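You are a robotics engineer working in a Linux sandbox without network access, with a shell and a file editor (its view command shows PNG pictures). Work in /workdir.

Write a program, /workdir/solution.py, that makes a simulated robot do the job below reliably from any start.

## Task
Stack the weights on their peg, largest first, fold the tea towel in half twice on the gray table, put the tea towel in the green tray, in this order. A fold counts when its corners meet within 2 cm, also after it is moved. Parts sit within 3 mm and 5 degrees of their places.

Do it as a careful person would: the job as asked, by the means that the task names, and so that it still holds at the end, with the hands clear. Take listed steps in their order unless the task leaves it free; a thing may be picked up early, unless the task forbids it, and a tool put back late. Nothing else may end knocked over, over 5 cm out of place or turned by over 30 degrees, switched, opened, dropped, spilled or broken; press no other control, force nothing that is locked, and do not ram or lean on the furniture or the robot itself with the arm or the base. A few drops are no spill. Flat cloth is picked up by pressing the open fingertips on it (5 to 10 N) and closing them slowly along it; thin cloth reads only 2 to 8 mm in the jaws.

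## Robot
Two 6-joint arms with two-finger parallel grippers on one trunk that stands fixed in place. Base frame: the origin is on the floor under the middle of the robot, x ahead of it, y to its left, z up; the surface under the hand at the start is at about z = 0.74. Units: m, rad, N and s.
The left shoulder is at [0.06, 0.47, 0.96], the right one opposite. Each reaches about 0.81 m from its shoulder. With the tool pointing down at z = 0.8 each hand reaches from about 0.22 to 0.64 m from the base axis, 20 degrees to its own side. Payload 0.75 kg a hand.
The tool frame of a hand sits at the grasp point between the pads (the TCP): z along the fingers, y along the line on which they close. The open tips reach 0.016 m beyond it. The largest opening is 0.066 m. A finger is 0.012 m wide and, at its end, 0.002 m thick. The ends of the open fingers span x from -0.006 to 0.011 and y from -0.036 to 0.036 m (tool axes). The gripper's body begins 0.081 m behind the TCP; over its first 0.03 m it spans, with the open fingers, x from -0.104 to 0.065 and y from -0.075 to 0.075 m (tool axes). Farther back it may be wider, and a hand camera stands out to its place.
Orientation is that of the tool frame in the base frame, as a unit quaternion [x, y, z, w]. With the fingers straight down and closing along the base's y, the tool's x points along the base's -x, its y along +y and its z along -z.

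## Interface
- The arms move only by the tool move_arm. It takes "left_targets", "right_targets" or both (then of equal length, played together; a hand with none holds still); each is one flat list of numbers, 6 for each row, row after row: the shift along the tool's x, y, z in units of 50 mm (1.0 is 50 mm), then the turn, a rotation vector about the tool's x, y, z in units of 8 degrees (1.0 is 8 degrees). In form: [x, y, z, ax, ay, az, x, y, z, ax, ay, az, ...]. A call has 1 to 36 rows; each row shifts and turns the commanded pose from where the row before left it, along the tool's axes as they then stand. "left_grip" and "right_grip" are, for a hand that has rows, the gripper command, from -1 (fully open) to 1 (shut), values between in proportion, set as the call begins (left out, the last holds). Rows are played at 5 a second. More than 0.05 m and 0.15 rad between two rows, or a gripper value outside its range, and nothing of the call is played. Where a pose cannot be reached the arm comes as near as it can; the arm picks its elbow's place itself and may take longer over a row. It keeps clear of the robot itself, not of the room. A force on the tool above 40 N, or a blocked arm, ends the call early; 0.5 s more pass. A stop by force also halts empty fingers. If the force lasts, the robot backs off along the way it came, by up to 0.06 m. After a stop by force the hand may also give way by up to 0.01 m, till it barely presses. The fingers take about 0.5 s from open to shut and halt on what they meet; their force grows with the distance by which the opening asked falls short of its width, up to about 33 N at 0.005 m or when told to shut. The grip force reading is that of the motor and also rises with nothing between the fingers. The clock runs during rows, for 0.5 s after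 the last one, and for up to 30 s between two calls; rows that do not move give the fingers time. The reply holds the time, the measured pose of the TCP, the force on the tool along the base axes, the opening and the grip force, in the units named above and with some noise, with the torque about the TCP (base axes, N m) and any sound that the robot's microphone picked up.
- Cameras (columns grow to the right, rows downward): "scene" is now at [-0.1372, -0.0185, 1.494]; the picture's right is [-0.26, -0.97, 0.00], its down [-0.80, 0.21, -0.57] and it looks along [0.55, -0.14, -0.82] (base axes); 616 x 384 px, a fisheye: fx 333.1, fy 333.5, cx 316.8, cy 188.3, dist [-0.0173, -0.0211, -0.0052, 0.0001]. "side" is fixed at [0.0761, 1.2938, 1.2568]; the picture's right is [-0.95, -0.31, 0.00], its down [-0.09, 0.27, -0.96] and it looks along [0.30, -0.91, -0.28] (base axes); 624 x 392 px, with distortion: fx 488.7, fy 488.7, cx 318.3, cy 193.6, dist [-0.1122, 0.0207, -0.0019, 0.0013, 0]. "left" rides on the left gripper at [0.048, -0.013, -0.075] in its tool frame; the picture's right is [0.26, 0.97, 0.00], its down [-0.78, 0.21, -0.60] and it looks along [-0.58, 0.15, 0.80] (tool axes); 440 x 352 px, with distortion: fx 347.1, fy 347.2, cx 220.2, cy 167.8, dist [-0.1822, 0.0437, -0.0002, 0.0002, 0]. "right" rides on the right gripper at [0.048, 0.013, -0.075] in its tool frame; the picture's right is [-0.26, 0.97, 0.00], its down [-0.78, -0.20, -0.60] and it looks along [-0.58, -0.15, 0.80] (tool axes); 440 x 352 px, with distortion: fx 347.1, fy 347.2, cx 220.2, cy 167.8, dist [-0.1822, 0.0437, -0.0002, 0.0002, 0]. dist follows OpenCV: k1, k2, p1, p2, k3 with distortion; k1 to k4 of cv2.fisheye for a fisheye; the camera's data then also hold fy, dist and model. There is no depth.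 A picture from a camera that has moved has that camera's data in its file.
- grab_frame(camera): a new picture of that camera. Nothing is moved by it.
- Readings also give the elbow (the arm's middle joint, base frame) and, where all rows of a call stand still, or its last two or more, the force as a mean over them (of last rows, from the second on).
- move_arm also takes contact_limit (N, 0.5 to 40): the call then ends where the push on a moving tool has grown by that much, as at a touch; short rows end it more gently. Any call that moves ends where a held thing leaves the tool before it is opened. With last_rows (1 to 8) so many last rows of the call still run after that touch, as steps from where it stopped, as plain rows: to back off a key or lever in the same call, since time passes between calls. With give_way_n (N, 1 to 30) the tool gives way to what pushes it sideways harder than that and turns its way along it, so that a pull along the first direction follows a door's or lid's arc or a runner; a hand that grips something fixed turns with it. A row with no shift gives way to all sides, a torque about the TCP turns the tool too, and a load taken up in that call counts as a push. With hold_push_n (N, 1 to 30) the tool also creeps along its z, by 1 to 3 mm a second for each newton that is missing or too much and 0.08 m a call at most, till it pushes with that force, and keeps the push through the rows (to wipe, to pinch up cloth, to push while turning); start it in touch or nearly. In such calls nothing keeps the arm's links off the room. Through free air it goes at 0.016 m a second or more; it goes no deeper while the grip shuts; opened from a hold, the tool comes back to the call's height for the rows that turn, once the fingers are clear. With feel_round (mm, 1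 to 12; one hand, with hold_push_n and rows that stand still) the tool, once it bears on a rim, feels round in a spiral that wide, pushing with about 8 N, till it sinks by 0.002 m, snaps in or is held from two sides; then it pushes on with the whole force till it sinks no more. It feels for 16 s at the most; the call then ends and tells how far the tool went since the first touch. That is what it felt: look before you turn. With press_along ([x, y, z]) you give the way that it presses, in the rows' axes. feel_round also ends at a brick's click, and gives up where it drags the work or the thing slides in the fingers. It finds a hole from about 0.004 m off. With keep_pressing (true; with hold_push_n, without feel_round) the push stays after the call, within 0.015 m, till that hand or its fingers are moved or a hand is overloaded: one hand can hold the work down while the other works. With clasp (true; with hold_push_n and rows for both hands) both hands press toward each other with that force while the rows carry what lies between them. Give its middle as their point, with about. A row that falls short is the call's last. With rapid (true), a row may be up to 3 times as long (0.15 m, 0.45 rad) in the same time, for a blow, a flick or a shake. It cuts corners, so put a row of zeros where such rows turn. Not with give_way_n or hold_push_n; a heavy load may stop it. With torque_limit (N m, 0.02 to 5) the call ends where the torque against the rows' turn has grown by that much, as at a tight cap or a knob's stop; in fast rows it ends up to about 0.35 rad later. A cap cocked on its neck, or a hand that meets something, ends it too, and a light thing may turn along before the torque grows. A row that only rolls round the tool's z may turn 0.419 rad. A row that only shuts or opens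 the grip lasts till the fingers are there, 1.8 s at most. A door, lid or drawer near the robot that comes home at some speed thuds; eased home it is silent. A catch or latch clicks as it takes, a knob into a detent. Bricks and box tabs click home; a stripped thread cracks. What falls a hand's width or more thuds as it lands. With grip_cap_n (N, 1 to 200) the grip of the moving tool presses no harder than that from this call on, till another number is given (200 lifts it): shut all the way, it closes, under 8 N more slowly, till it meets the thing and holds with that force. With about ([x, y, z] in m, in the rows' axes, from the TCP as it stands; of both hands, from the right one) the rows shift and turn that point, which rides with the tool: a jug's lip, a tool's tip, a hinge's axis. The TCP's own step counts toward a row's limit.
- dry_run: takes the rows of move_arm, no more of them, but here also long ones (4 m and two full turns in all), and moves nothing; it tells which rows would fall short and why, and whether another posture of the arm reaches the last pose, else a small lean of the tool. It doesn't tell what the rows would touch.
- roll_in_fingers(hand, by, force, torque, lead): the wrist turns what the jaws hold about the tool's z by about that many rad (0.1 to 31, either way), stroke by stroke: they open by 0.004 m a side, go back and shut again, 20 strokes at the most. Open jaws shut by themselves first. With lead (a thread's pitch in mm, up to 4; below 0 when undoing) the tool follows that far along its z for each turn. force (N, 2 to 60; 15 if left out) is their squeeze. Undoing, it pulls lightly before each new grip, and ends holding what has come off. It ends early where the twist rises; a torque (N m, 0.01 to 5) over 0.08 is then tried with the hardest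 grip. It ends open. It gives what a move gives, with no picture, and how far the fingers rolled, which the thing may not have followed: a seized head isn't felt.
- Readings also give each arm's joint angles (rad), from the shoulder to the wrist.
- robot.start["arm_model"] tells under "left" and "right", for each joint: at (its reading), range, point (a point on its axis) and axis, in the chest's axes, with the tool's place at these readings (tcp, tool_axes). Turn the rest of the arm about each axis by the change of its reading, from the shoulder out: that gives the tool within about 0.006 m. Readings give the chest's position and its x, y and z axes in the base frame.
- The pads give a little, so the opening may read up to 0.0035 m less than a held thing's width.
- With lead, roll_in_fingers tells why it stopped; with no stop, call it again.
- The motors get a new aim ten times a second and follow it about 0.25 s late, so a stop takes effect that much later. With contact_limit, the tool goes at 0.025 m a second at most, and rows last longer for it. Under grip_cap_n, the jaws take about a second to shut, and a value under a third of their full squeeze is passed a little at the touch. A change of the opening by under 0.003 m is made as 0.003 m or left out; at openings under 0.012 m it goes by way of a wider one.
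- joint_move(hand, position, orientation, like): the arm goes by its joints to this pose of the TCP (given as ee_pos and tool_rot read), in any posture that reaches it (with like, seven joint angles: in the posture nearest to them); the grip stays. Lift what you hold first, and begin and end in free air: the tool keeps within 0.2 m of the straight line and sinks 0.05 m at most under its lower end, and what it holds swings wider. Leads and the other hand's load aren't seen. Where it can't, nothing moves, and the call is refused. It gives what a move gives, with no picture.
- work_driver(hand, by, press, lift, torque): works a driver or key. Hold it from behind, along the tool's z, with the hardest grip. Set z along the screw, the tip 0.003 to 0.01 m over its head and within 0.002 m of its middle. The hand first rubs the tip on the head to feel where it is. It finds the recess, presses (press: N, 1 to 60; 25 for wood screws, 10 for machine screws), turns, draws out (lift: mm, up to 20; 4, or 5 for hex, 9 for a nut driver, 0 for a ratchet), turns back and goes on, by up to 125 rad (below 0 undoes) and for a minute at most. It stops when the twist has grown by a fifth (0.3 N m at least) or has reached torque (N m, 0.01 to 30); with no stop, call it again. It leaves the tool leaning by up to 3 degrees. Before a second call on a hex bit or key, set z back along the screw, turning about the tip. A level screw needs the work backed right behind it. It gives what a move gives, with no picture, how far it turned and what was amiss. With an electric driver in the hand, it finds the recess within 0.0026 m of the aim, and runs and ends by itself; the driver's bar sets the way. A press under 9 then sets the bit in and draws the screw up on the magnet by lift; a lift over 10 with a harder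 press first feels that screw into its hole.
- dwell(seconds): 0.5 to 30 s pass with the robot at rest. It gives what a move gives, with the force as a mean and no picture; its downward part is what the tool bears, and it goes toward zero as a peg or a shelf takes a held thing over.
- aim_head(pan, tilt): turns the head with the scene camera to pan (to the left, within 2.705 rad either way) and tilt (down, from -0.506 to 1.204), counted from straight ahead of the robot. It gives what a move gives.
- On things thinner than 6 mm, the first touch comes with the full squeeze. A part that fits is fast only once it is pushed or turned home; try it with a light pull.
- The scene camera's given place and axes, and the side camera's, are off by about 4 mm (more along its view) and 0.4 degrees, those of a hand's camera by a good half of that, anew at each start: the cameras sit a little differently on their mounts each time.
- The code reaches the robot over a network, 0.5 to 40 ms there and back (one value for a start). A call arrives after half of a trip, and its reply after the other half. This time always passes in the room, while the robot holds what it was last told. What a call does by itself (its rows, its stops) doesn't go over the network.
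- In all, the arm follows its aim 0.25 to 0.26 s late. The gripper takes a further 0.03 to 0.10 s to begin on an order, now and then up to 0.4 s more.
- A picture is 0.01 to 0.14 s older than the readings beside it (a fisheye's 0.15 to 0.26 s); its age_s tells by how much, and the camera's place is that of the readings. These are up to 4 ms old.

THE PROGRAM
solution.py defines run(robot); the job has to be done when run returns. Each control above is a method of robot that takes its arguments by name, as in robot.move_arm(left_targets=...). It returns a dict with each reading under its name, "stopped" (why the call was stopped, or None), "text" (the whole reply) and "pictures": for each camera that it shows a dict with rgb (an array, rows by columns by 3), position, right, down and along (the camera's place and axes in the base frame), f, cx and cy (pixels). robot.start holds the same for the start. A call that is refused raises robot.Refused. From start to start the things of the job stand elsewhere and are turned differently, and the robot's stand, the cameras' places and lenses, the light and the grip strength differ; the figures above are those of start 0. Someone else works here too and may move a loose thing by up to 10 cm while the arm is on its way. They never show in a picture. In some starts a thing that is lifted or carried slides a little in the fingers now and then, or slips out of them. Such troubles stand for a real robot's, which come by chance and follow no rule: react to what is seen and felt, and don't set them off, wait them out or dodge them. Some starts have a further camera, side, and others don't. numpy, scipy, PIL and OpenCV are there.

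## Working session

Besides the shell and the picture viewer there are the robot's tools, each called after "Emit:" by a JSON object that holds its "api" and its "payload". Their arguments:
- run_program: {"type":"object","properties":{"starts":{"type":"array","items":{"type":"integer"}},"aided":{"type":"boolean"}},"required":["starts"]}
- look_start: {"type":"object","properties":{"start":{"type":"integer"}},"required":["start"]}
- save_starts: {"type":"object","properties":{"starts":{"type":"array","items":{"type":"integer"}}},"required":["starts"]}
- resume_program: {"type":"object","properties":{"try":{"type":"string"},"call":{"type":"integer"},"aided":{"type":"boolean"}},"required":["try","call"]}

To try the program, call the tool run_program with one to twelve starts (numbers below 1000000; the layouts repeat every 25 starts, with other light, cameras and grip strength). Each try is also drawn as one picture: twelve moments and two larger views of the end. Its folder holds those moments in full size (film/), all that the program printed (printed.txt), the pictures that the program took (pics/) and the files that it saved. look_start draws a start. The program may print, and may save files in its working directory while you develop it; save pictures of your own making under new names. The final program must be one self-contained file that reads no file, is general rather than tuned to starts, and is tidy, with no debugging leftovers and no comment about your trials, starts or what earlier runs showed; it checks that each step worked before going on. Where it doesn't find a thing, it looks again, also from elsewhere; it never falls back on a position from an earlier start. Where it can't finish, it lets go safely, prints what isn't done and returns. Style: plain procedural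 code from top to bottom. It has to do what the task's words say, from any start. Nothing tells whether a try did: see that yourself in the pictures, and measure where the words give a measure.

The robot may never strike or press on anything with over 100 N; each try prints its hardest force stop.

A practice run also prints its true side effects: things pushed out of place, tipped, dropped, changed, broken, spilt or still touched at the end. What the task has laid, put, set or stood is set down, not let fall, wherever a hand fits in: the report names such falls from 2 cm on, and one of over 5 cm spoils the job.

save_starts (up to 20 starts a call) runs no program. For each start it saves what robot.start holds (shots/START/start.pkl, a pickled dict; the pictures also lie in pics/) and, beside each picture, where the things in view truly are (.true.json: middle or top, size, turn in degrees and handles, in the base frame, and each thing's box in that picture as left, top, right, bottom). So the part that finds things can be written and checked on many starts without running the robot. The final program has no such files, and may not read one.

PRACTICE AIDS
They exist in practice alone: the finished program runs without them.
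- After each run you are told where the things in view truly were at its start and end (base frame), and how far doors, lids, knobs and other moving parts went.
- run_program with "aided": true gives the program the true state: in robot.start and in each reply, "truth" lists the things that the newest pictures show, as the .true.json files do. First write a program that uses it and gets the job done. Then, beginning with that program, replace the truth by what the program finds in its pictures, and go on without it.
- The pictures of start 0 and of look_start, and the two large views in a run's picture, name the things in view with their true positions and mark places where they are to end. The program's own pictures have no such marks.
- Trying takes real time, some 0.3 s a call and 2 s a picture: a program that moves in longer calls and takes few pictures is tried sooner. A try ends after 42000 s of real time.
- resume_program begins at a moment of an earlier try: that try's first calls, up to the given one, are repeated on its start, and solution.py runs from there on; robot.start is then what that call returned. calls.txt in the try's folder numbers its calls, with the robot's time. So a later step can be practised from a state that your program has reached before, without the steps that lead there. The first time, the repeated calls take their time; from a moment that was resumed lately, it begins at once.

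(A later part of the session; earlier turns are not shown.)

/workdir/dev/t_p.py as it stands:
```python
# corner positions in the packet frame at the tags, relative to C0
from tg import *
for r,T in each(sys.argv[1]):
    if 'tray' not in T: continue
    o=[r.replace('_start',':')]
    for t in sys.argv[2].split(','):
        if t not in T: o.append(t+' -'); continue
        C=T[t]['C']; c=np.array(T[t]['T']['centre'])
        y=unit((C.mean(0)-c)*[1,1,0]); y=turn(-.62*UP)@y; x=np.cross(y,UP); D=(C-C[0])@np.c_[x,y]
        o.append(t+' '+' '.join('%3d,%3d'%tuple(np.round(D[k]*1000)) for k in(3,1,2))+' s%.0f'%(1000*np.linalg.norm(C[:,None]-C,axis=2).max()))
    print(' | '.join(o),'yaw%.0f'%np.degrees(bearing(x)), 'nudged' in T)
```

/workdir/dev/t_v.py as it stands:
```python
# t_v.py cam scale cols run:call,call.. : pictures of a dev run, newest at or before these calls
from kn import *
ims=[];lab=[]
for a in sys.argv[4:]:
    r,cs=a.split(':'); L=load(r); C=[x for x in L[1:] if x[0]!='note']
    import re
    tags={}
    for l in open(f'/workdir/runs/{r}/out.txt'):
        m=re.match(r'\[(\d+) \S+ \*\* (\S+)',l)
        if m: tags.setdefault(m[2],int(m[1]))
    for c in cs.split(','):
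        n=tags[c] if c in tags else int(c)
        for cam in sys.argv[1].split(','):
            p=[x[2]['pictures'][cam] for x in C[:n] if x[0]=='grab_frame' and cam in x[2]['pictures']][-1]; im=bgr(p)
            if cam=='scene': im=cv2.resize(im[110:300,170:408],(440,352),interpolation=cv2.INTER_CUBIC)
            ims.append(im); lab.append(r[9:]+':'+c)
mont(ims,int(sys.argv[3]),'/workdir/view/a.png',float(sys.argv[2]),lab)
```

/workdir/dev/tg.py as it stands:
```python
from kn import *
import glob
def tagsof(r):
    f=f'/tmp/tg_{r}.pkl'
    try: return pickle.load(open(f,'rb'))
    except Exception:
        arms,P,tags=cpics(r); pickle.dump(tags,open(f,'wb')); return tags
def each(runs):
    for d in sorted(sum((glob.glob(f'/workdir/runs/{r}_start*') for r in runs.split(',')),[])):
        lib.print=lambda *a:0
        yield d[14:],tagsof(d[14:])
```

Emit:
{"api": "run_program", "payload": {"starts": [205,208,157,211,212,213,214,215,216,217,218,219], "aided": true}}

```text
start 205: the program ran to its end; ended at 432 s after 360 calls; force stops 0; side effects: none; picture: runs/051_start205/film.png
truly, at the start (base frame, m): peg stand middle [0.636, 0.272, 0.795], turned -80.0 degrees; blue pattern weight middle [0.335, 0.278, 0.753], turned -98.0 degrees; orange pattern weight middle [0.522, 0.19, 0.754], turned 65.0 degrees; purple pattern weight middle [0.47, 0.297, 0.756], turned 168.0 degrees; yellow pattern weight middle [0.568, 0.359, 0.756], turned -22.0 degrees; red pattern weight middle [0.376, 0.191, 0.752], turned -35.0 degrees; tea towel middle [0.521, -0.053, 0.741], its own corners [[0.359, 0.177, 0.741], [0.362, -0.266, 0.741], [0.677, -0.275, 0.742], [0.675, 0.168, 0.741]], 100% lying open; gray table top [0.682, -0.23, 0.74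], turned 90.0 degrees; linen tray top [0.599, -0.489, 0.744], turned -84.0 degrees
truly, at the end (base frame, m): peg stand middle [0.635, 0.272, 0.795], turned -80.0 degrees; blue pattern weight middle [0.635, 0.272, 0.768], turned 17.0 degrees; orange pattern weight middle [0.635, 0.271, 0.782], turned 103.0 degrees; purple pattern weight middle [0.635, 0.271, 0.796], turned 154.0 degrees; yellow pattern weight middle [0.635, 0.272, 0.81], turned -44.0 degrees; red pattern weight middle [0.635, 0.271, 0.824], turned 11.0 degrees; tea towel middle [0.612, -0.49, 0.749], its own corners [[0.534, -0.379, 0.745], [0.537, -0.39, 0.749], [0.53, -0.388, 0.751], [0.531, -0.396, 0.745]], 26% lying open; gray table top [0.682, -0.23, 0.74], turned 90.0 degrees; linen tray top [0.599, -0.489, 0.744], turned -84.0 degrees

start 208: the program ran to its end; ended at 450 s after 359 calls; force stops 0; side effects: none; picture: runs/051_start208/film.png
truly, at the start (base frame, m): peg stand middle [0.597, 0.278, 0.792], turned -97.0 degrees; blue pattern weight middle [0.297, 0.421, 0.755], turned 11.0 degrees; orange pattern weight middle [0.418, 0.283, 0.753], turned -77.0 degrees; purple pattern weight middle [0.289, 0.319, 0.753], turned -33.0 degrees; yellow pattern weight middle [0.443, 0.368, 0.756], turned 48.0 degrees; red pattern weight middle [0.541, 0.384, 0.756], turned -114.0 degrees; tea towel middle [0.471, 0.047, 0.741], its own corners [[0.309, 0.277, 0.741], [0.312, -0.166, 0.741], [0.627, -0.176, 0.742], [0.625, 0.267, 0.741]], 100% lying open; gray table top [0.632, -0.13, 0.74], turned 90.0 degrees; linen tray top [0.594, -0.373, 0.744], turned -68.0 degrees; weights board middle [0.452, 0.395, 0.744], turned 90.0 degrees
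truly, at the end (base frame, m): peg stand middle [0.592, 0.317, 0.795], turned -97.0 degrees; blue pattern weight middle [0.591, 0.317, 0.768], turned 136.0 degrees; orange pattern weight middle [0.591, 0.317, 0.782], turned -25.0 degrees; purple pattern weight middle [0.591, 0.317, 0.796], turned 123.0 degrees; yellow pattern weight middle [0.592, 0.318, 0.81], turned 47.0 degrees; red pattern weight middle [0.591, 0.317, 0.824], turned -123.0 degrees; tea towel middle [0.613, -0.379, 0.749], its own corners [[0.514, -0.294, 0.745], [0.51, -0.302, 0.749], [0.5, -0.303, 0.751], [0.517, -0.309, 0.745]], 27% lying open; gray table top [0.632, -0.13, 0.74], turned 90.0 degrees; linen tray top [0.594, -0.373, 0.744], turned -68.0 degrees; weights board middle [0.45, 0.394, 0.744], turned 90.0 degrees

start 157: the program ran to its end; ended at 472 s after 377 calls; force stops 0; side effects: none; picture: runs/051_start157/film.png
truly, at the start (base frame, m): peg stand middle [0.614, 0.397, 0.793], turned 98.0 degrees; blue pattern weight middle [0.425, 0.473, 0.756], turned -80.0 degrees; orange pattern weight middle [0.384, 0.398, 0.756], turned 10.0 degrees; purple pattern weight middle [0.352, 0.485, 0.756], turned -63.0 degrees; yellow pattern weight middle [0.486, 0.329, 0.752], turned 12.0 degrees; red pattern weight middle [0.546, 0.526, 0.756], turned 92.0 degrees; tea towel middle [0.471, 0.097, 0.741], its own corners [[0.309, 0.327, 0.741], [0.311, -0.117, 0.741], [0.627, -0.126, 0.742], [0.625, 0.317, 0.741]], 100% lying open; gray table top [0.632, -0.08, 0.74], turned 90.0 degrees; linen tray top [0.494, -0.308, 0.744], turned -109.0 degrees; weights board middle [0.447, 0.437, 0.744], turned 92.0 degrees
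truly, at the end (base frame, m): peg stand middle [0.577, 0.395, 0.795], turned 98.0 degrees; blue pattern weight middle [0.578, 0.395, 0.768], turned -88.0 degrees; orange pattern weight middle [0.578, 0.396, 0.782], turned 15.0 degrees; purple pattern weight middle [0.578, 0.395, 0.796], turned -117.0 degrees; yellow pattern weight middle [0.577, 0.395, 0.81], turned -81.0 degrees; red pattern weight middle [0.577, 0.395, 0.824], turned 77.0 degrees; tea towel middle [0.504, -0.314, 0.749], its own corners [[0.464, -0.186, 0.746], [0.467, -0.193, 0.749], [0.458, -0.19, 0.751], [0.463, -0.197, 0.745]], 26% lying open; gray table top [0.632, -0.08, 0.74], turned 90.0 degrees; linen tray top [0.494, -0.308, 0.744], turned -109.0 degrees; weights board middle [0.447, 0.437, 0.744], turned 92.0 degrees

start 211: the program ran to its end; ended at 502 s after 411 calls; force stops 0; side effects: none; picture: runs/051_start211/film.png
truly, at the start (base frame, m): peg stand middle [0.39, 0.308, 0.795], turned -174.0 degrees; blue pattern weight middle [0.549, 0.372, 0.756], turned 79.0 degrees; orange pattern weight middle [0.292, 0.283, 0.753], turned 88.0 degrees; purple pattern weight middle [0.522, 0.444, 0.756], turned 96.0 degrees; yellow pattern weight middle [0.381, 0.467, 0.756], turned 126.0 degrees; red pattern weight middle [0.452, 0.431, 0.756], turned 19.0 degrees; tea towel middle [0.421, 0.047, 0.741], its own corners [[0.259, 0.277, 0.741], [0.262, -0.166, 0.741], [0.577, -0.176, 0.742], [0.575, 0.268, 0.741]], 100% lying open; gray table top [0.582, -0.13, 0.74], turned 90.0 degrees; linen tray top [0.44, -0.371, 0.744], turned -74.0 degrees; weights board middle [0.402, 0.395, 0.744], turned 90.0 degrees; green tray middle [0.44, -0.371,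 0.755], turned -74.0 degrees
truly, at the end (base frame, m): peg stand middle [0.39, 0.334, 0.795], turned -175.0 degrees; blue pattern weight middle [0.391, 0.333, 0.768], turned 50.0 degrees; orange pattern weight middle [0.391, 0.334, 0.782], turned 5.0 degrees; purple pattern weight middle [0.39, 0.334, 0.796], turned 62.0 degrees; yellow pattern weight middle [0.391, 0.335, 0.81], turned 86.0 degrees; red pattern weight middle [0.39, 0.333, 0.824], turned 2.0 degrees; tea towel middle [0.447, -0.366, 0.748], its own corners [[0.36, -0.262, 0.745], [0.364, -0.272, 0.749], [0.359, -0.271, 0.751], [0.36, -0.277, 0.745]], 27% lying open; gray table top [0.582, -0.13, 0.74], turned 90.0 degrees; linen tray top [0.44, -0.371, 0.744], turned -74.0 degrees; weights board middle [0.402, 0.395, 0.744], turned 90.0 degrees; green tray middle [0.44, -0.371, 0.755], turned -74.0 degrees

start 212: the program ran to its end; ended at 434 s after 358 calls; force stops 0; side effects: none; picture: runs/051_start212/film.png
truly, at the start (base frame, m): peg stand middle [0.652, 0.341, 0.793], turned 28.0 degrees; blue pattern weight middle [0.345, 0.386, 0.756], turned -30.0 degrees; orange pattern weight middle [0.476, 0.317, 0.756], turned -153.0 degrees; purple pattern weight middle [0.536, 0.41, 0.756], turned -98.0 degrees; yellow pattern weight middle [0.332, 0.3, 0.755], turned -79.0 degrees; red pattern weight middle [0.411, 0.282, 0.752], turned 14.0 degrees; tea towel middle [0.521, 0.047, 0.741], its own corners [[0.359, 0.277, 0.741], [0.361, -0.167, 0.741], [0.677, -0.176, 0.742], [0.675, 0.267, 0.741]], 100% lying open; gray table top [0.682, -0.13, 0.74], turned 90.0 degrees; linen tray top [0.616, -0.373, 0.744], turned -103.0 degrees; weights board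 middle [0.483, 0.393, 0.744], turned 92.0 degrees
truly, at the end (base frame, m): peg stand middle [0.618, 0.347, 0.795], turned 29.0 degrees; blue pattern weight middle [0.618, 0.346, 0.768], turned -76.0 degrees; orange pattern weight middle [0.618, 0.347, 0.782], turned -145.0 degrees; purple pattern weight middle [0.618, 0.348, 0.796], turned -93.0 degrees; yellow pattern weight middle [0.618, 0.346, 0.81], turned 63.0 degrees; red pattern weight middle [0.618, 0.346, 0.824], turned 73.0 degrees; tea towel middle [0.616, -0.37, 0.75], its own corners [[0.54, -0.259, 0.745], [0.544, -0.269, 0.749], [0.536, -0.266, 0.752], [0.539, -0.274, 0.745]], 26% lying open; gray table top [0.682, -0.13, 0.74], turned 90.0 degrees; linen tray top [0.616, -0.373, 0.744], turned -103.0 degrees; weights board middle [0.483, 0.393, 0.744], turned 92.0 degrees

start 213: the program ran to its end; ended at 436 s after 369 calls; force stops 0; side effects: none; picture: runs/051_start213/film.png
truly, at the start (base frame, m): peg stand middle [0.38, 0.297, 0.795], turned -177.0 degrees; blue pattern weight middle [0.484, 0.281, 0.756], turned -167.0 degrees; orange pattern weight middle [0.391, 0.135, 0.755], turned 71.0 degrees; purple pattern weight middle [0.299, 0.328, 0.756], turned 85.0 degrees; yellow pattern weight middle [0.292, 0.262, 0.756], turned -17.0 degrees; red pattern weight middle [0.565, 0.159, 0.754], turned -138.0 degrees; tea towel middle [0.421, -0.103, 0.741], its own corners [[0.259, 0.127, 0.741], [0.261, -0.317, 0.741], [0.577, -0.326, 0.742], [0.575, 0.117, 0.741]], 100% lying open; gray table top [0.582, -0.28, 0.74], turned 90.0 degrees; linen tray top [0.483, -0.544, 0.744], turned -67.0 degrees; weights board middle [0.413, 0.234, 0.744],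 turned 87.0 degrees
truly, at the end (base frame, m): peg stand middle [0.38, 0.294, 0.795], turned -177.0 degrees; blue pattern weight middle [0.38, 0.293, 0.768], turned 180.0 degrees; orange pattern weight middle [0.38, 0.293, 0.782], turned 106.0 degrees; purple pattern weight middle [0.381, 0.293, 0.796], turned 66.0 degrees; yellow pattern weight middle [0.381, 0.294, 0.81], turned -66.0 degrees; red pattern weight middle [0.379, 0.295, 0.824], turned 178.0 degrees; tea towel middle [0.489, -0.542, 0.748], its own corners [[0.39, -0.446, 0.745], [0.397, -0.461, 0.749], [0.394, -0.457, 0.751], [0.392, -0.462, 0.745]], 27% lying open; gray table top [0.582, -0.28, 0.74], turned 90.0 degrees; linen tray top [0.483, -0.544, 0.744], turned -67.0 degrees; green tray middle [0.483, -0.544, 0.755], turned -67.0 degrees

start 214: the program ran to its end; ended at 441 s after 360 calls; force stops 0; side effects: none; picture: runs/051_start214/film.png
truly, at the start (base frame, m): peg stand middle [0.629, 0.263, 0.793], turned -1.0 degrees; blue pattern weight middle [0.313, 0.407, 0.755], turned -5.0 degrees; orange pattern weight middle [0.522, 0.408, 0.756], turned -117.0 degrees; purple pattern weight middle [0.415, 0.356, 0.756], turned -51.0 degrees; yellow pattern weight middle [0.476, 0.285, 0.756], turned -121.0 degrees; red pattern weight middle [0.619, 0.444, 0.753], turned -106.0 degrees; tea towel middle [0.471, -0.003, 0.741], its own corners [[0.309, 0.227, 0.741], [0.311, -0.217, 0.741], [0.627, -0.226, 0.742], [0.625, 0.217, 0.741]], 100% lying open; gray table top [0.632, -0.18, 0.74], turned 90.0 degrees; linen tray top [0.606, -0.42, 0.744], turned -65.0 degrees; green tray middle [0.606, -0.42, 0.755], turned -65.0 degrees
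truly, at the end (base frame, m): peg stand middle [0.596, 0.289, 0.795], turned 0.0 degrees; blue pattern weight middle [0.597, 0.289, 0.768], turned -137.0 degrees; orange pattern weight middle [0.596, 0.288, 0.782], turned -129.0 degrees; purple pattern weight middle [0.597, 0.289, 0.796], turned -53.0 degrees; yellow pattern weight middle [0.596, 0.289, 0.81], turned -116.0 degrees; red pattern weight middle [0.596, 0.289, 0.824], turned -175.0 degrees; tea towel middle [0.622, -0.418, 0.749], its own corners [[0.522, -0.329, 0.745], [0.525, -0.337, 0.749], [0.514, -0.344, 0.751], [0.526, -0.342, 0.745]], 26% lying open; gray table top [0.632, -0.18, 0.74], turned 90.0 degrees; linen tray top [0.606, -0.42, 0.744], turned -65.0 degrees

start 215: the program ran to its end; ended at 455 s after 374 calls; force stops 0; side effects: none; picture: runs/051_start215/film.png
truly, at the start (base frame, m): peg stand middle [0.54, 0.232, 0.793], turned 91.0 degrees; blue pattern weight middle [0.32, 0.391, 0.756], turned 89.0 degrees; orange pattern weight middle [0.369, 0.316, 0.756], turned 165.0 degrees; purple pattern weight middle [0.29, 0.321, 0.756], turned 108.0 degrees; yellow pattern weight middle [0.407, 0.428, 0.756], turned -141.0 degrees; red pattern weight middle [0.301, 0.257, 0.756], turned 171.0 degrees; tea towel middle [0.421, -0.003, 0.741], its own corners [[0.259, 0.227, 0.741], [0.261, -0.217, 0.741], [0.577, -0.226, 0.742], [0.575, 0.217, 0.741]], 100% lying open; gray table top [0.582, -0.18, 0.74], turned 90.0 degrees; linen tray top [0.437, -0.404, 0.744], turned -102.0 degrees; weights board middle [0.419, 0.344, 0.744], turned 89.0 degrees; green tray middle [0.437, -0.404, 0.755], turned -102.0 degrees
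truly, at the end (base frame, m): peg stand middle [0.543, 0.271, 0.795], turned 89.0 degrees; blue pattern weight middle [0.543, 0.271, 0.768], turned 16.0 degrees; orange pattern weight middle [0.543, 0.27, 0.782], turned 165.0 degrees; purple pattern weight middle [0.544, 0.27, 0.796], turned -175.0 degrees; yellow pattern weight middle [0.543, 0.271, 0.81], turned -157.0 degrees; red pattern weight middle [0.543, 0.27, 0.824], turned -166.0 degrees; tea towel middle [0.437, -0.399, 0.748], its own corners [[0.378, -0.277, 0.745], [0.381, -0.285, 0.749], [0.369, -0.288, 0.751], [0.377, -0.29, 0.745]], 26% lying open; gray table top [0.582, -0.18, 0.74], turned 90.0 degrees; linen tray top [0.437, -0.404, 0.744], turned -102.0 degrees; green tray middle [0.437, -0.404, 0.755], turned -102.0 degrees; weights board middle [0.419, 0.344, 0.744], turned 89.0 degrees

start 216: the program ran to its end; ended at 454 s after 372 calls; force stops 0; side effects: none; picture: runs/051_start216/film.png
truly, at the start (base frame, m): peg stand middle [0.615, 0.343, 0.793], turned 163.0 degrees; blue pattern weight middle [0.293, 0.385, 0.754], turned 150.0 degrees; orange pattern weight middle [0.488, 0.294, 0.756], turned 98.0 degrees; purple pattern weight middle [0.285, 0.233, 0.747], turned 142.0 degrees; yellow pattern weight middle [0.381, 0.373, 0.756], turned -18.0 degrees; red pattern weight middle [0.499, 0.365, 0.756], turned 148.0 degrees; tea towel middle [0.471, -0.003, 0.741], its own corners [[0.309, 0.227, 0.741], [0.311, -0.217, 0.741], [0.627, -0.226, 0.742], [0.625, 0.217, 0.741]], 100% lying open; gray table top [0.632, -0.18, 0.74], turned 90.0 degrees; linen tray top [0.599, -0.422, 0.744], turned -93.0 degrees; weights board middle [0.452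, 0.345, 0.744], turned 90.0 degrees
truly, at the end (base frame, m): peg stand middle [0.579, 0.338, 0.795], turned 162.0 degrees; blue pattern weight middle [0.579, 0.338, 0.768], turned -66.0 degrees; orange pattern weight middle [0.579, 0.338, 0.782], turned 72.0 degrees; purple pattern weight middle [0.578, 0.338, 0.796], turned -118.0 degrees; yellow pattern weight middle [0.578, 0.339, 0.81], turned -15.0 degrees; red pattern weight middle [0.579, 0.338, 0.824], turned 147.0 degrees; tea towel middle [0.609, -0.42, 0.748], its own corners [[0.547, -0.298, 0.745], [0.549, -0.314, 0.749], [0.546, -0.306, 0.751], [0.546, -0.311, 0.745]], 26% lying open; gray table top [0.632, -0.18, 0.74], turned 90.0 degrees; linen tray top [0.599, -0.422, 0.744], turned -93.0 degrees

start 217: the program ran to its end; ended at 580 s after 434 calls; force stops 0; side effects: none; picture: runs/051_start217/film.png
truly, at the start (base frame, m): peg stand middle [0.622, 0.411, 0.792], turned -68.0 degrees; blue pattern weight middle [0.281, 0.365, 0.752], turned -99.0 degrees; orange pattern weight middle [0.427, 0.277, 0.756], turned 156.0 degrees; purple pattern weight middle [0.454, 0.367, 0.756], turned 149.0 degrees; yellow pattern weight middle [0.365, 0.373, 0.756], turned -59.0 degrees; red pattern weight middle [0.283, 0.266, 0.747], turned -105.0 degrees; tea towel middle [0.501, -0.015, 0.741], its own corners [[0.336, 0.212, 0.741], [0.345, -0.231, 0.741], [0.66, -0.235, 0.742], [0.652, 0.207, 0.741]], 100% lying open; gray table top [0.632, -0.18, 0.74], turned 90.0 degrees; linen tray top [0.534, -0.411, 0.744], turned -100.0 degrees; weights board middle [0.452, 0.345, 0.744], turned 90.0 degrees
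truly, at the end (base frame, m): peg stand middle [0.638, 0.381, 0.791], turned -73.0 degrees; blue pattern weight middle [0.635, 0.381, 0.764], turned 36.0 degrees; orange pattern weight middle [0.637, 0.38, 0.778], turned 133.0 degrees; purple pattern weight middle [0.639, 0.381, 0.792], turned 110.0 degrees; yellow pattern weight middle [0.64, 0.381, 0.806], turned -118.0 degrees; red pattern weight middle [0.642, 0.381, 0.819], turned -140.0 degrees; tea towel middle [0.544, -0.408, 0.749], its own corners [[0.491, -0.284, 0.745], [0.492, -0.294, 0.749], [0.48, -0.294, 0.751], [0.489, -0.296, 0.745]], 26% lying open; gray table top [0.632, -0.18, 0.74], turned 90.0 degrees; linen tray top [0.534, -0.411, 0.744], turned -100.0 degrees; green tray middle [0.534, -0.411, 0.755], turned -100.0 degrees; weights board middle [0.452, 0.345, 0.744], turned 90.0 degrees

start 218: the program ran to its end; ended at 459 s after 377 calls; force stops 0; side effects: none; picture: runs/051_start218/film.png
truly, at the start (base frame, m): peg stand middle [0.617, 0.402, 0.793], turned -54.0 degrees; blue pattern weight middle [0.306, 0.373, 0.756], turned -26.0 degrees; orange pattern weight middle [0.439, 0.3, 0.756], turned 90.0 degrees; purple pattern weight middle [0.3, 0.244, 0.754], turned 97.0 degrees; yellow pattern weight middle [0.423, 0.403, 0.756], turned -178.0 degrees; red pattern weight middle [0.464, 0.233, 0.747], turned -128.0 degrees; tea towel middle [0.471, -0.003, 0.741], its own corners [[0.309, 0.227, 0.741], [0.312, -0.216, 0.741], [0.627, -0.226, 0.742], [0.625, 0.218, 0.741]], 100% lying open; gray table top [0.632, -0.18, 0.74], turned 90.0 degrees; linen tray top [0.521, -0.4, 0.744], turned -86.0 degrees; weights board middle [0.454, 0.345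, 0.744], turned 90.0 degrees
truly, at the end (base frame, m): peg stand middle [0.585, 0.399, 0.795], turned -54.0 degrees; blue pattern weight middle [0.584, 0.398, 0.768], turned -73.0 degrees; orange pattern weight middle [0.585, 0.399, 0.782], turned 103.0 degrees; purple pattern weight middle [0.585, 0.399, 0.796], turned 80.0 degrees; yellow pattern weight middle [0.585, 0.399, 0.81], turned -175.0 degrees; red pattern weight middle [0.584, 0.398, 0.824], turned 136.0 degrees; tea towel middle [0.523, -0.399, 0.748], its own corners [[0.437, -0.295, 0.745], [0.442, -0.304, 0.749], [0.433, -0.305, 0.751], [0.437, -0.308, 0.745]], 26% lying open; gray table top [0.632, -0.18, 0.74], turned 90.0 degrees; linen tray top [0.521, -0.4, 0.744], turned -86.0 degrees; green tray middle [0.521, -0.4, 0.755], turned -86.0 degrees

start 219: the program ran to its end; ended at 391 s after 324 calls; force stops 0; side effects: none; picture: runs/051_start219/film.png
truly, at the start (base frame, m): peg stand middle [0.601, 0.33, 0.795], turned -34.0 degrees; blue pattern weight middle [0.326, 0.388, 0.756], turned -156.0 degrees; orange pattern weight middle [0.455, 0.302, 0.756], turned 27.0 degrees; purple pattern weight middle [0.448, 0.424, 0.756], turned 86.0 degrees; yellow pattern weight middle [0.558, 0.423, 0.756], turned 2.0 degrees; red pattern weight middle [0.619, 0.441, 0.756], turned -167.0 degrees; tea towel middle [0.458, 0.031, 0.741], its own corners [[0.296, 0.261, 0.741], [0.299, -0.182, 0.741], [0.614, -0.191, 0.742], [0.612, 0.252, 0.741]], 100% lying open; gray table top [0.632, -0.13, 0.74], turned 90.0 degrees; linen tray top [0.507, -0.335, 0.744], turned -92.0 degrees; weights board middle [0.472, 0.388, 0.744], turned 86.0 degrees; green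 tray middle [0.507, -0.335, 0.755], turned -92.0 degrees
truly, at the end (base frame, m): peg stand middle [0.602, 0.329, 0.795], turned -34.0 degrees; blue pattern weight middle [0.602, 0.329, 0.768], turned 156.0 degrees; orange pattern weight middle [0.602, 0.328, 0.782], turned 36.0 degrees; purple pattern weight middle [0.602, 0.33, 0.796], turned 78.0 degrees; yellow pattern weight middle [0.602, 0.33, 0.81], turned -24.0 degrees; red pattern weight middle [0.602, 0.329, 0.824], turned -179.0 degrees; tea towel middle [0.515, -0.335, 0.749], its own corners [[0.438, -0.223, 0.745], [0.44, -0.237, 0.749], [0.43, -0.236, 0.751], [0.438, -0.236, 0.745]], 26% lying open; gray table top [0.632, -0.13, 0.74], turned 90.0 degrees; linen tray top [0.508, -0.336, 0.744], turned -92.0 degrees; weights board middle [0.472, 0.388, 0.744], turned 86.0 degrees
```

```bash
cd /workdir; ls -la runs/051_start217/log.pkl; cd dev; python3 t_p.py 051 fold2,t-shut,tray; grep "peg\|place\|grip\|set \|stopped\|PEG" ../runs/051_start217/out.txt | cut -c1-170; grep -h "hang pairs\|r-shut\|held \[\|aim " ../runs/051_start*/out.txt | cut -c1-150 | grep -v "##"
```

```text
-rw-r--r-- 1 agent agent 14335451 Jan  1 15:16 runs/051_start217/log.pkl
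051:157 | fold2  -1,-12   6, -5   0, -3 s12 | t-shut   0,-11   6, -4   0, -2 s11 | tray   2,-11   5, -6  -5, -6 s11 yaw-17 True
051:205 | fold2  -2,-13   6,-11   3, -2 s13 | t-shut  -2,-13   6,-12   3, -3 s14 | tray  -4,-17   3,-11  -4, -9 s17 yaw2 False
051:208 | fold2   1,-13  -3, -3 -12,  2 s21 | t-shut  -1,-13  -4, -3 -12,  3 s20 | tray  -2,-15  -6, -6 -16, -4 s19 yaw18 False
051:211 | fold2   2,-14   4,-13   1, -9 s14 | t-shut   2,-14   4,-13   0, -9 s14 | tray  -2,-15   3,-10  -2, -9 s15 yaw7 True
051:212 | fold2  -1,-13   7,-10   0, -2 s13 | t-shut  -2,-12   6,-10  -2, -3 s12 | tray  -1,-15   4,-10  -4, -7 s15 yaw1 False
051:213 | fold2   2,-13   7,-18   4, -9 s20 | t-shut   2,-13   6,-17   3, -9 s18 | tray  -2,-16   4,-16   1,-12 s17 yaw13 False
051:214 | fold2   3,-13   5,-10  -2, -5 s13 | t-shut   2,-13   5,-10  -3, -5 s13 | tray   0,-14   1, -9 -12,-12 s18 yaw16 False
051:215 | fold2   1,-13   5, -6   0, -1 s13 | t-shut   0,-12   6, -6  -1, -3 s12 | tray   1,-13   4, -8  -7,-12 s15 yaw-7 True
051:216 | fold2   0,-11   5,-15   4, -5 s16 | t-shut   0,-11   5,-15   3, -5 s16 | tray   1,-13   4,-16   0, -8 s17 yaw-7 False
051:217 | fold2  -2,-12   5,-10  -6, -9 s12 | t-shut  -2,-12   6,-10  -5, -8 s12 | tray   0,-12   3,-10  -9,-12 s16 yaw-10 False
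051:218 | fold2  -2,-12   4, -9  -1, -4 s12 | t-shut  -1,-13   5,-10   0, -5 s13 | tray  -1,-13   4, -9  -5,-10 s13 yaw6 False
051:219 | fold2  -2,-13   4,-10  -1, -2 s13 | t-shut  -3,-13   4,-11  -1, -3 s13 | tray   0,-13   1,-14  -8,-13 s16 yaw2 False
[52 66s] ## peg stand w66.1 F [3,0,-1] err [0.4,-0.2,0.4] tilt 0/0
[52 66s] place [-0.04   0.     0.009] [-0.04   0.    -0.037]
[56 72s] ## grip stand w9.1 F [3,1,9] err [0.4,-0.2,0.4] tilt 0/0
[60 76s] ## set stand w9.1 F [-3,0,3] err [0.2,0.1,0.9] tilt 1/1
[70 90s] ## peg stand w66.1 F [1,0,1] err [0.6,0.1,0.0] tilt 8/8
[70 90s] place [-0.     0.001  0.004] [-0.04   0.    -0.037]
[93 133s] ## peg stand w65.7 F [9,-1,0] err [0.7,0.1,-0.8] tilt 8/8
[120 179s] ## peg stand w65.7 F [-7,1,0] err [0.4,0.1,-0.0] tilt 8/8
[155 231s] ## peg stand w66.1 F [-7,0,0] err [1.2,-0.4,-0.4] tilt 7/8
[189 274s] ## peg stand w66.1 F [-1,0,0] err [0.8,-0.3,-0.0] tilt 7/7
[213 304s] PEG NOT SEEN
[214 306s]    [call 214 stopped: stopped in row 7 (left hand): the force on the tool changed by as much as was asked; the commanded pose now lies on the row's line, as fa
[215 308s]    [call 215 stopped: stopped in row 5 (left hand): the force on the tool changed by as much as was asked; the commanded pose now lies on the row's line, as fa
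[226 322s] ## peg stand w66.1 F [3,0,0] err [0.8,-0.5,-0.2] tilt 7/7
[265 371s] ## peg stand w65.7 F [3,-1,-1] err [0.0,-0.7,-0.0] tilt 9/7
[290 407s] ## peg stand w65.7 F [5,-1,0] err [0.1,-0.9,-0.1] tilt 9/7
[319 444s] PEG NOT SEEN
[320 447s]    [call 320 stopped: stopped in row 5 (left hand): the force on the tool changed by as much as was asked; the commanded pose now lies on the row's line, as fa
[331 462s] ## peg stand w65.7 F [1,0,2] err [-0.5,0.8,-0.1] tilt 9/7
[282 361s] ** hang pairs [[-1,11,0],[-11,12,1]] e [9,440,-2] spread 451 at [208,308] 0.954 0.07 [2.2, 2.2] [[210,295,939],[208,-115,943]]
[305 385s] ** r-shut pairs [[1,11,0],[-1,12,0]] e [41,438,-15] spread 452 at [288,300] 0.895 0.36 [2.2, 2.2] 
[314 397s] out [65,-998,0] held [5,0,1]
[319 401s] aim [1,-1,0] [3,0,3]
[278 348s] ** hang pairs [[1,11,2],[-8,13,0]] e [-2,441,-1] spread 453 at [246,231] 0.951 0.08 [2.8, 2.5] [[254,221,936],[255,-196,940]]
[301 371s] ** r-shut pairs [[2,13,0],[0,14,-2]] e [2,440,-10] spread 454 at [304,224] 0.889 0.34 [1.9, 2.2] 
[310 382s] out [100,-995,0] held [-2,0,-3]
[315 386s] aim [-4,-2,0] [-2,0,-2]
[275 360s] ** hang pairs [[-3,12,2],[-6,14,-1]] e [-8,441,5] spread 454 at [204,273] 0.953 0.08 [2.1, 2.7] [[211,260,939],[211,-157,940]]
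[298 384s] ** r-shut pairs [[0,12,0],[0,15,0]] e [4,442,-4] spread 455 at [269,269] 0.887 0.34 [2.1, 2.3] 
[307 396s] out [35,-999,0] held [1,0,-13]
[312 400s] aim [0,0,0] [5,0,-14]
[315 393s] ** hang pairs [[-11,13,2],[-10,13,0]] e [4,442,-1] spread 455 at [212,264] 0.952 0.09 [2.0, 2.4] [[211,250,938],[212,-163,941]]
[338 417s] ** r-shut pairs [[-1,13,0],[-1,13,-2]] e [33,440,-8] spread 454 at [286,254] 0.891 0.36 [2.0, 2.0] 
[347 428s] out [5,-1000,0] held [-3,0,1]
[352 432s] aim [-1,-3,0] [-4,0,3]
[271 341s] ** hang pairs [[0,11,2],[-4,12,-1]] e [-7,439,3] spread 451 at [255,229] 0.952 0.07 [2.2, 2.4] [[256,218,938],[256,-197,939]]
[294 366s] ** r-shut pairs [[2,12,0],[-12,11,7]] e [13,438,-15] spread 450 at [327,222] 0.895 0.36 [1.9, 2.4] 
[303 378s] out [80,-997,0] held [4,0,-2]
[308 381s] aim [1,0,0] [4,0,0]
[287 351s] ** hang pairs [[-5,12,-1],[-9,12,1]] e [4,440,0] spread 452 at [258,219] 0.95 0.08 [1.8, 2.5] [[256,210,939],[254,-206,939]]
[310 375s] ** r-shut pairs [[-2,13,0],[-2,13,2]] e [-5,440,-2] spread 453 at [307,212] 0.89 0.34 [2.2, 2.2] 
[319 387s] out [100,-995,0] held [3,0,-1]
[324 391s] aim [1,-5,0] [3,0,2]
[276 350s] ** hang pairs [[0,12,2],[-6,13,0]] e [-3,442,0] spread 454 at [245,236] 0.95 0.08 [1.9, 2.2] [[244,222,937],[247,-196,939]]
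[299 378s] ** r-shut pairs [[-1,13,0],[-4,14,4]] e [30,440,-12] spread 455 at [318,228] 0.89 0.36 [2.2, 2.6] 
[308 389s] out [70,-998,0] held [2,0,-1]
[313 393s] aim [-1,0,0] [1,0,0]
[282 347s] ** hang pairs [[1,11,1],[-7,14,0]] e [-2,440,0] spread 453 at [212,270] 0.952 0.07 [1.9, 2.3] [[210,258,940],[211,-157,940]]
[305 375s] ** r-shut pairs [[-2,13,3],[-1,15,0]] e [5,438,-1] spread 452 at [267,258] 0.893 0.35 [2.1, 2.1] 
[314 386s] out [25,-1000,0] held [-1,0,0]
[319 390s] aim [1,0,0] [-1,0,0]
[292 370s] ** hang pairs [[1,10,4],[-5,12,0]] e [-4,441,5] spread 452 at [250,232] 0.953 0.07 [2.2, 2.2] [[254,223,941],[255,-197,939]]
[315 393s] ** r-shut pairs [[0,11,0],[-1,13,-1]] e [12,441,-10] spread 453 at [310,224] 0.892 0.35 [2.2, 2.2] 
[324 405s] out [115,-993,0] held [-3,0,0]
[329 408s] aim [0,-2,0] [-3,0,-1]
[350 491s] ** hang pairs [[-1,11,2],[-8,11,0]] e [8,442,1] spread 453 at [212,270] 0.951 0.09 [2.3, 2.3] [[210,257,938],[210,-158,941]]
[373 515s] ** r-shut pairs [[3,11,1],[0,13,1]] e [25,439,1] spread 452 at [278,262] 0.888 0.36 [2.3, 2.3] 
[382 527s] out [65,-998,0] held [-3,0,-1]
[387 530s] aim [-1,0,0] [-3,0,-1]
[295 375s] ** hang pairs [[-12,11,2],[-9,12,0]] e [-10,442,2] spread 454 at [205,272] 0.951 0.09 [1.5, 2.3] [[211,260,939],[212,-157,940]]
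[318 398s] ** r-shut pairs [[3,12,0],[-3,13,1]] e [0,440,-13] spread 453 at [266,260] 0.892 0.35 [2.3, 2.3] 
[327 410s] out [80,-997,0] held [-1,0,2]
[332 413s] aim [1,-2,0] [1,0,3]
[244 305s] ** hang pairs [[2,12,3],[-6,13,0]] e [-2,442,3] spread 455 at [201,276] 0.95 0.08 [2.8, 2.2] [[208,259,938],[212,-157,939]]
[267 328s] ** r-shut pairs [[3,13,0],[-1,13,1]] e [17,440,-13] spread 454 at [272,268] 0.889 0.36 [1.8, 2.2] 
[276 340s] out [80,-997,0] held [4,0,-2]
[281 343s] aim [-1,-1,0] [4,0,-1]
```

```bash
cd /workdir/dev && grep "\*\*" ../runs/051_start208/out.txt | cut -c1-190; python3 t_v.py scene,right 0.72 4 051_start208:r-open,r-mid,r-in,r-shut 051_start215:r-open,r-mid,r-in,r-shut
```

```text
[260 335s] ** flat pairs [[-316,9,0],[-315,10,-1]] e [-3,444,-1] spread 553 at [467,272] 0.743 1.0 [65.7, 65.9] [[473,257,740],[468,-160,740]]
[271 353s] ** pinch pairs [[-278,10,0],[-275,9,-1]] e [-4,442,-1] spread 532 at [465,272] 0.756 0.92 [4.6, 3.8] 
[275 360s] ** hang pairs [[-3,12,2],[-6,14,-1]] e [-8,441,5] spread 454 at [204,273] 0.953 0.08 [2.1, 2.7] [[211,260,939],[211,-157,940]]
[278 364s] ** fold1 pairs [[0,12,0],[-1,13,1]] e [2,442,-1] spread 455 at [266,277] 0.766 0.51 [2.1, 2.9] 
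[287 378s] ** r-open pairs [[0,12,0],[-1,15,-1]] e [4,442,-5] spread 455 at [269,269] 0.888 0.34 [2.1, 54.6] 
[291 381s] ** r-mid pairs [[0,12,0],[-1,14,0]] e [4,442,-4] spread 455 at [269,269] 0.888 0.34 [2.1, 17.6] 
[294 383s] ** r-in pairs [[0,12,0],[-1,14,0]] e [4,442,-4] spread 455 at [269,269] 0.888 0.34 [2.1, 17.6] 
[298 384s] ** r-shut pairs [[0,12,0],[0,15,0]] e [4,442,-4] spread 455 at [269,269] 0.887 0.34 [2.1, 2.3] 
[304 394s] ** up pairs [[1,13,0],[-9,18,-1]] e [-27,318,-236] spread 410 at [254,2] 1.004 0.34 [65.9, 2.3] 
[311 400s] ** half pairs [[1,13,0],[5,34,-26]] e [-5,108,-97] spread 171 at [254,2] 0.856 0.28 [65.9, 2.3] 
[319 406s] ** down pairs [[1,13,0],[9,12,-23]] e [5,8,-33] spread 50 at [258,4] 0.785 0.26 [65.9, 2.3] [[0,0,-1],[0,0,-1]]
[323 410s] ** fold2 pairs [[0,13,1],[9,-6,-2]] e [8,-6,-3] spread 21 at [257,4] 0.771 0.28 [65.9, 65.9] 
[336 426s] ** t-ready pairs [[0,13,1],[9,-6,-2]] e [8,-6,-3] spread 21 at [257,4] 0.771 0.28 [65.9] [[318,-205,740],[0,0,5]]
[339 432s] ** t-in pairs [[1,13,1],[9,-7,-2]] e [7,-6,-3] spread 20 at [256,4] 0.772 0.28 [65.9] 
[345 436s] ** t-shut pairs [[1,13,1],[8,-6,-2]] e [8,-7,-3] spread 20 at [256,2] 0.791 0.27 [3.2] 
[349 441s] ** t-end pairs [[-3,14,0],[9,2,-2]] e [11,2,-5] spread 18 at [514,-300] 0.824 0.24 [3.2] [[541,-251,740],[597,-396,740],[620,-444,740],[812,-583,0],[398,-917,0],[339,-941,0]]
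[353 443s] ** t-down pairs [[-3,15,0],[9,1,-2]] e [11,1,-5] spread 19 at [516,-302] 0.792 0.24 [3.4] 
[358 450s] ** tray pairs [[-3,15,0],[10,1,-2]] e [11,1,-5] spread 19 at [516,-302] 0.775 0.27 [65.9] 
```

View /workdir/view/a.png

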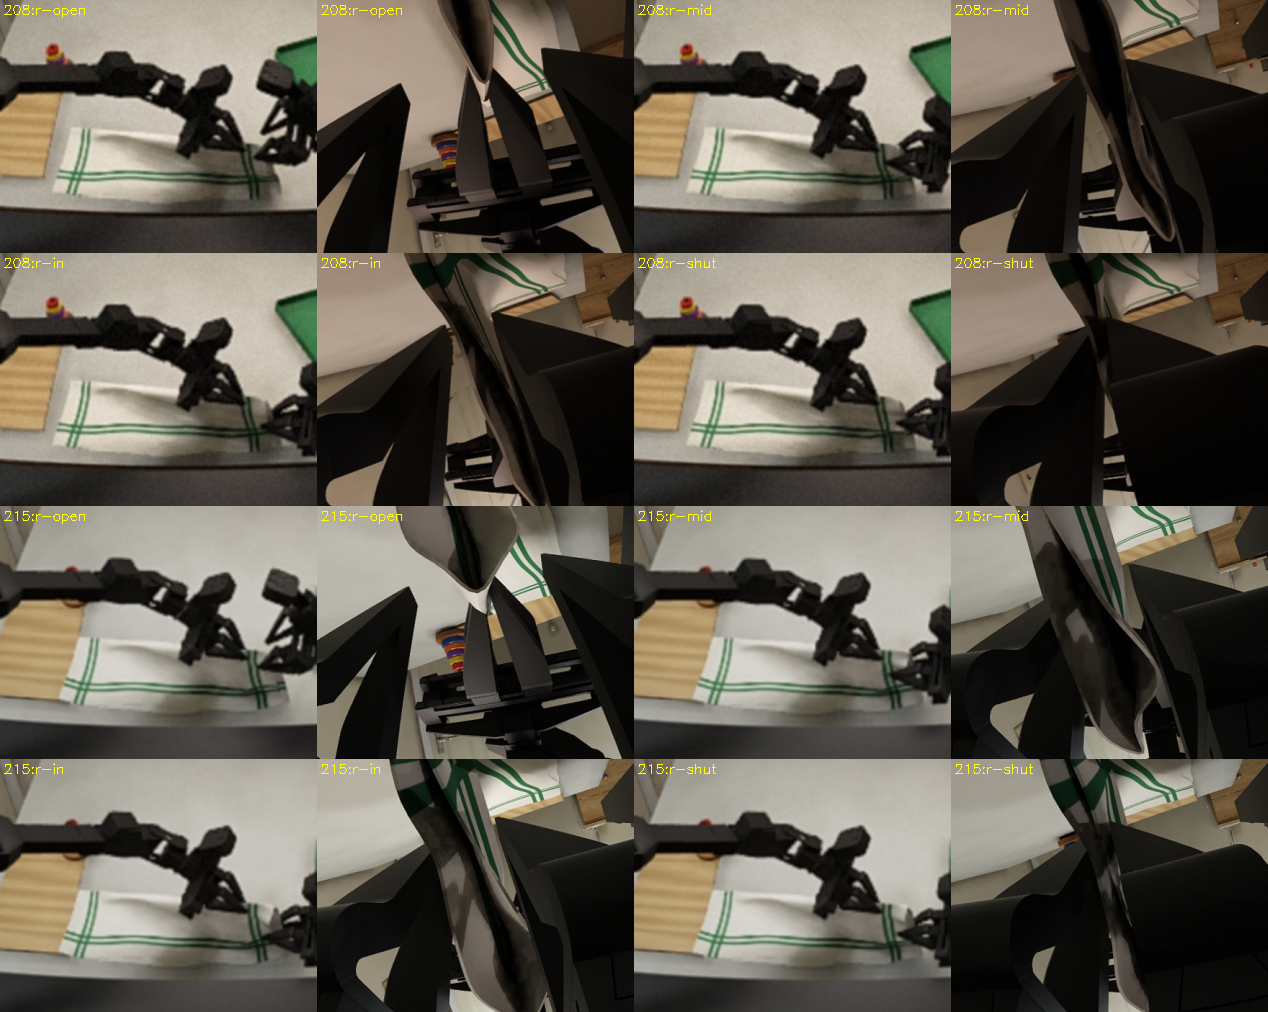

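```bash
cd /workdir/dev && grep -H "\*\* half\|\*\* down" ../runs/051_start*/out.txt ../runs/049_start*/out.txt| awk '{print substr($1,9,12),$4,$6,$8}' | paste - - ; python3 t_v.py left 0.72 4 051_start208:307,half,down 051_start215:314,half,down 051_start213:319,half,down 051_start216:324,half,down
```

```text
051_start157 half [[1,11,0],[3,14,-11]] [-6,118,-124]	051_start157 down [[1,12,0],[6,3,-12]] [-8,26,-51]
051_start205 half [[2,12,0],[5,1,-13]] [-19,83,-110]	051_start205 down [[2,13,0],[3,-3,-11]] [-11,16,-39]
051_start208 half [[1,13,0],[5,34,-26]] [-5,108,-97]	051_start208 down [[1,13,0],[9,12,-23]] [5,8,-33]
051_start211 half [[-1,13,0],[-6,16,-8]] [-13,154,-110]	051_start211 down [[-1,14,0],[3,4,-13]] [-4,29,-50]
051_start212 half [[1,12,0],[10,5,-11]] [-13,88,-111]	051_start212 down [[1,12,0],[7,-2,-9]] [-10,16,-40]
051_start213 half [[-2,13,0],[15,58,-22]] [-14,106,-108]	051_start213 down [[-2,13,0],[7,1,-11]] [-6,26,-41]
051_start214 half [[-2,13,0],[6,48,-14]] [-10,113,-115]	051_start214 down [[-2,13,0],[9,3,-12]] [-2,27,-46]
051_start215 half [[0,12,0],[-11,22,-5]] [-17,153,-109]	051_start215 down [[0,13,0],[4,4,-15]] [-7,22,-49]
051_start216 half [[0,11,0],[5,46,-16]] [-17,107,-114]	051_start216 down [[0,11,0],[3,-2,-12]] [-9,22,-42]
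051_start217 half [[2,12,0],[-14,33,-2]] [-21,143,-112]	051_start217 down [[3,11,0],[9,0,-10]] [-8,22,-41]
051_start218 half [[1,13,0],[-13,21,-2]] [-26,154,-110]	051_start218 down [[2,12,0],[3,-2,-13]] [-11,19,-45]
051_start219 half [[2,13,0],[24,61,-31]] [-23,98,-107]	051_start219 down [[2,13,0],[3,0,-13]] [-8,21,-44]
049_start157 half [[0,12,0],[2,17,-9]] [-12,126,-124]	049_start157 down [[0,13,0],[5,-3,-8]] [-8,24,-53]
049_start164 half [[0,13,0],[7,-6,-10]] [-13,84,-115]	049_start164 down [[0,13,0],[7,-2,-9]] [-7,26,-49]
049_start166 half [[-2,12,0],[5,43,-15]] [-12,114,-124]	049_start166 down [[-2,12,0],[8,2,-10]] [-8,30,-50]
049_start167 half [[2,14,0],[7,-2,-13]] [-24,74,-108]	049_start167 down [[3,13,0],[5,-4,-10]] [-9,10,-38]
049_start168 half [[1,12,0],[5,-4,-10]] [-22,76,-114]	049_start168 down [[1,12,0],[5,-3,-10]] [-13,22,-46]
049_start170 half [[-1,12,0],[5,7,-11]] [-17,128,-122]	049_start170 down [[-1,12,0],[6,-2,-9]] [-10,21,-43]
049_start171 half [[2,13,0],[33,63,-29]] [-17,101,-106]	049_start171 down [[3,13,0],[11,7,-15]] [-3,27,-44]
049_start172 half [[2,12,0],[4,-5,-10]] [-19,82,-112]	049_start172 down [[2,12,0],[6,-2,-10]] [-9,24,-43]
049_start182 half [[1,11,0],[2,34,-7]] [-4,120,-118]	049_start182 down [[1,12,0],[6,4,-10]] [-7,28,-48]
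049_start185 half [[-5,13,0],[4,57,-18]] [-15,112,-114]	049_start185 down [[-5,13,0],[2,3,-11]] [-7,24,-48]
049_start199 half [[0,13,0],[3,31,-7]] [-9,117,-115]	049_start199 down [[0,13,0],[10,9,-12]] [-4,28,-47]
```

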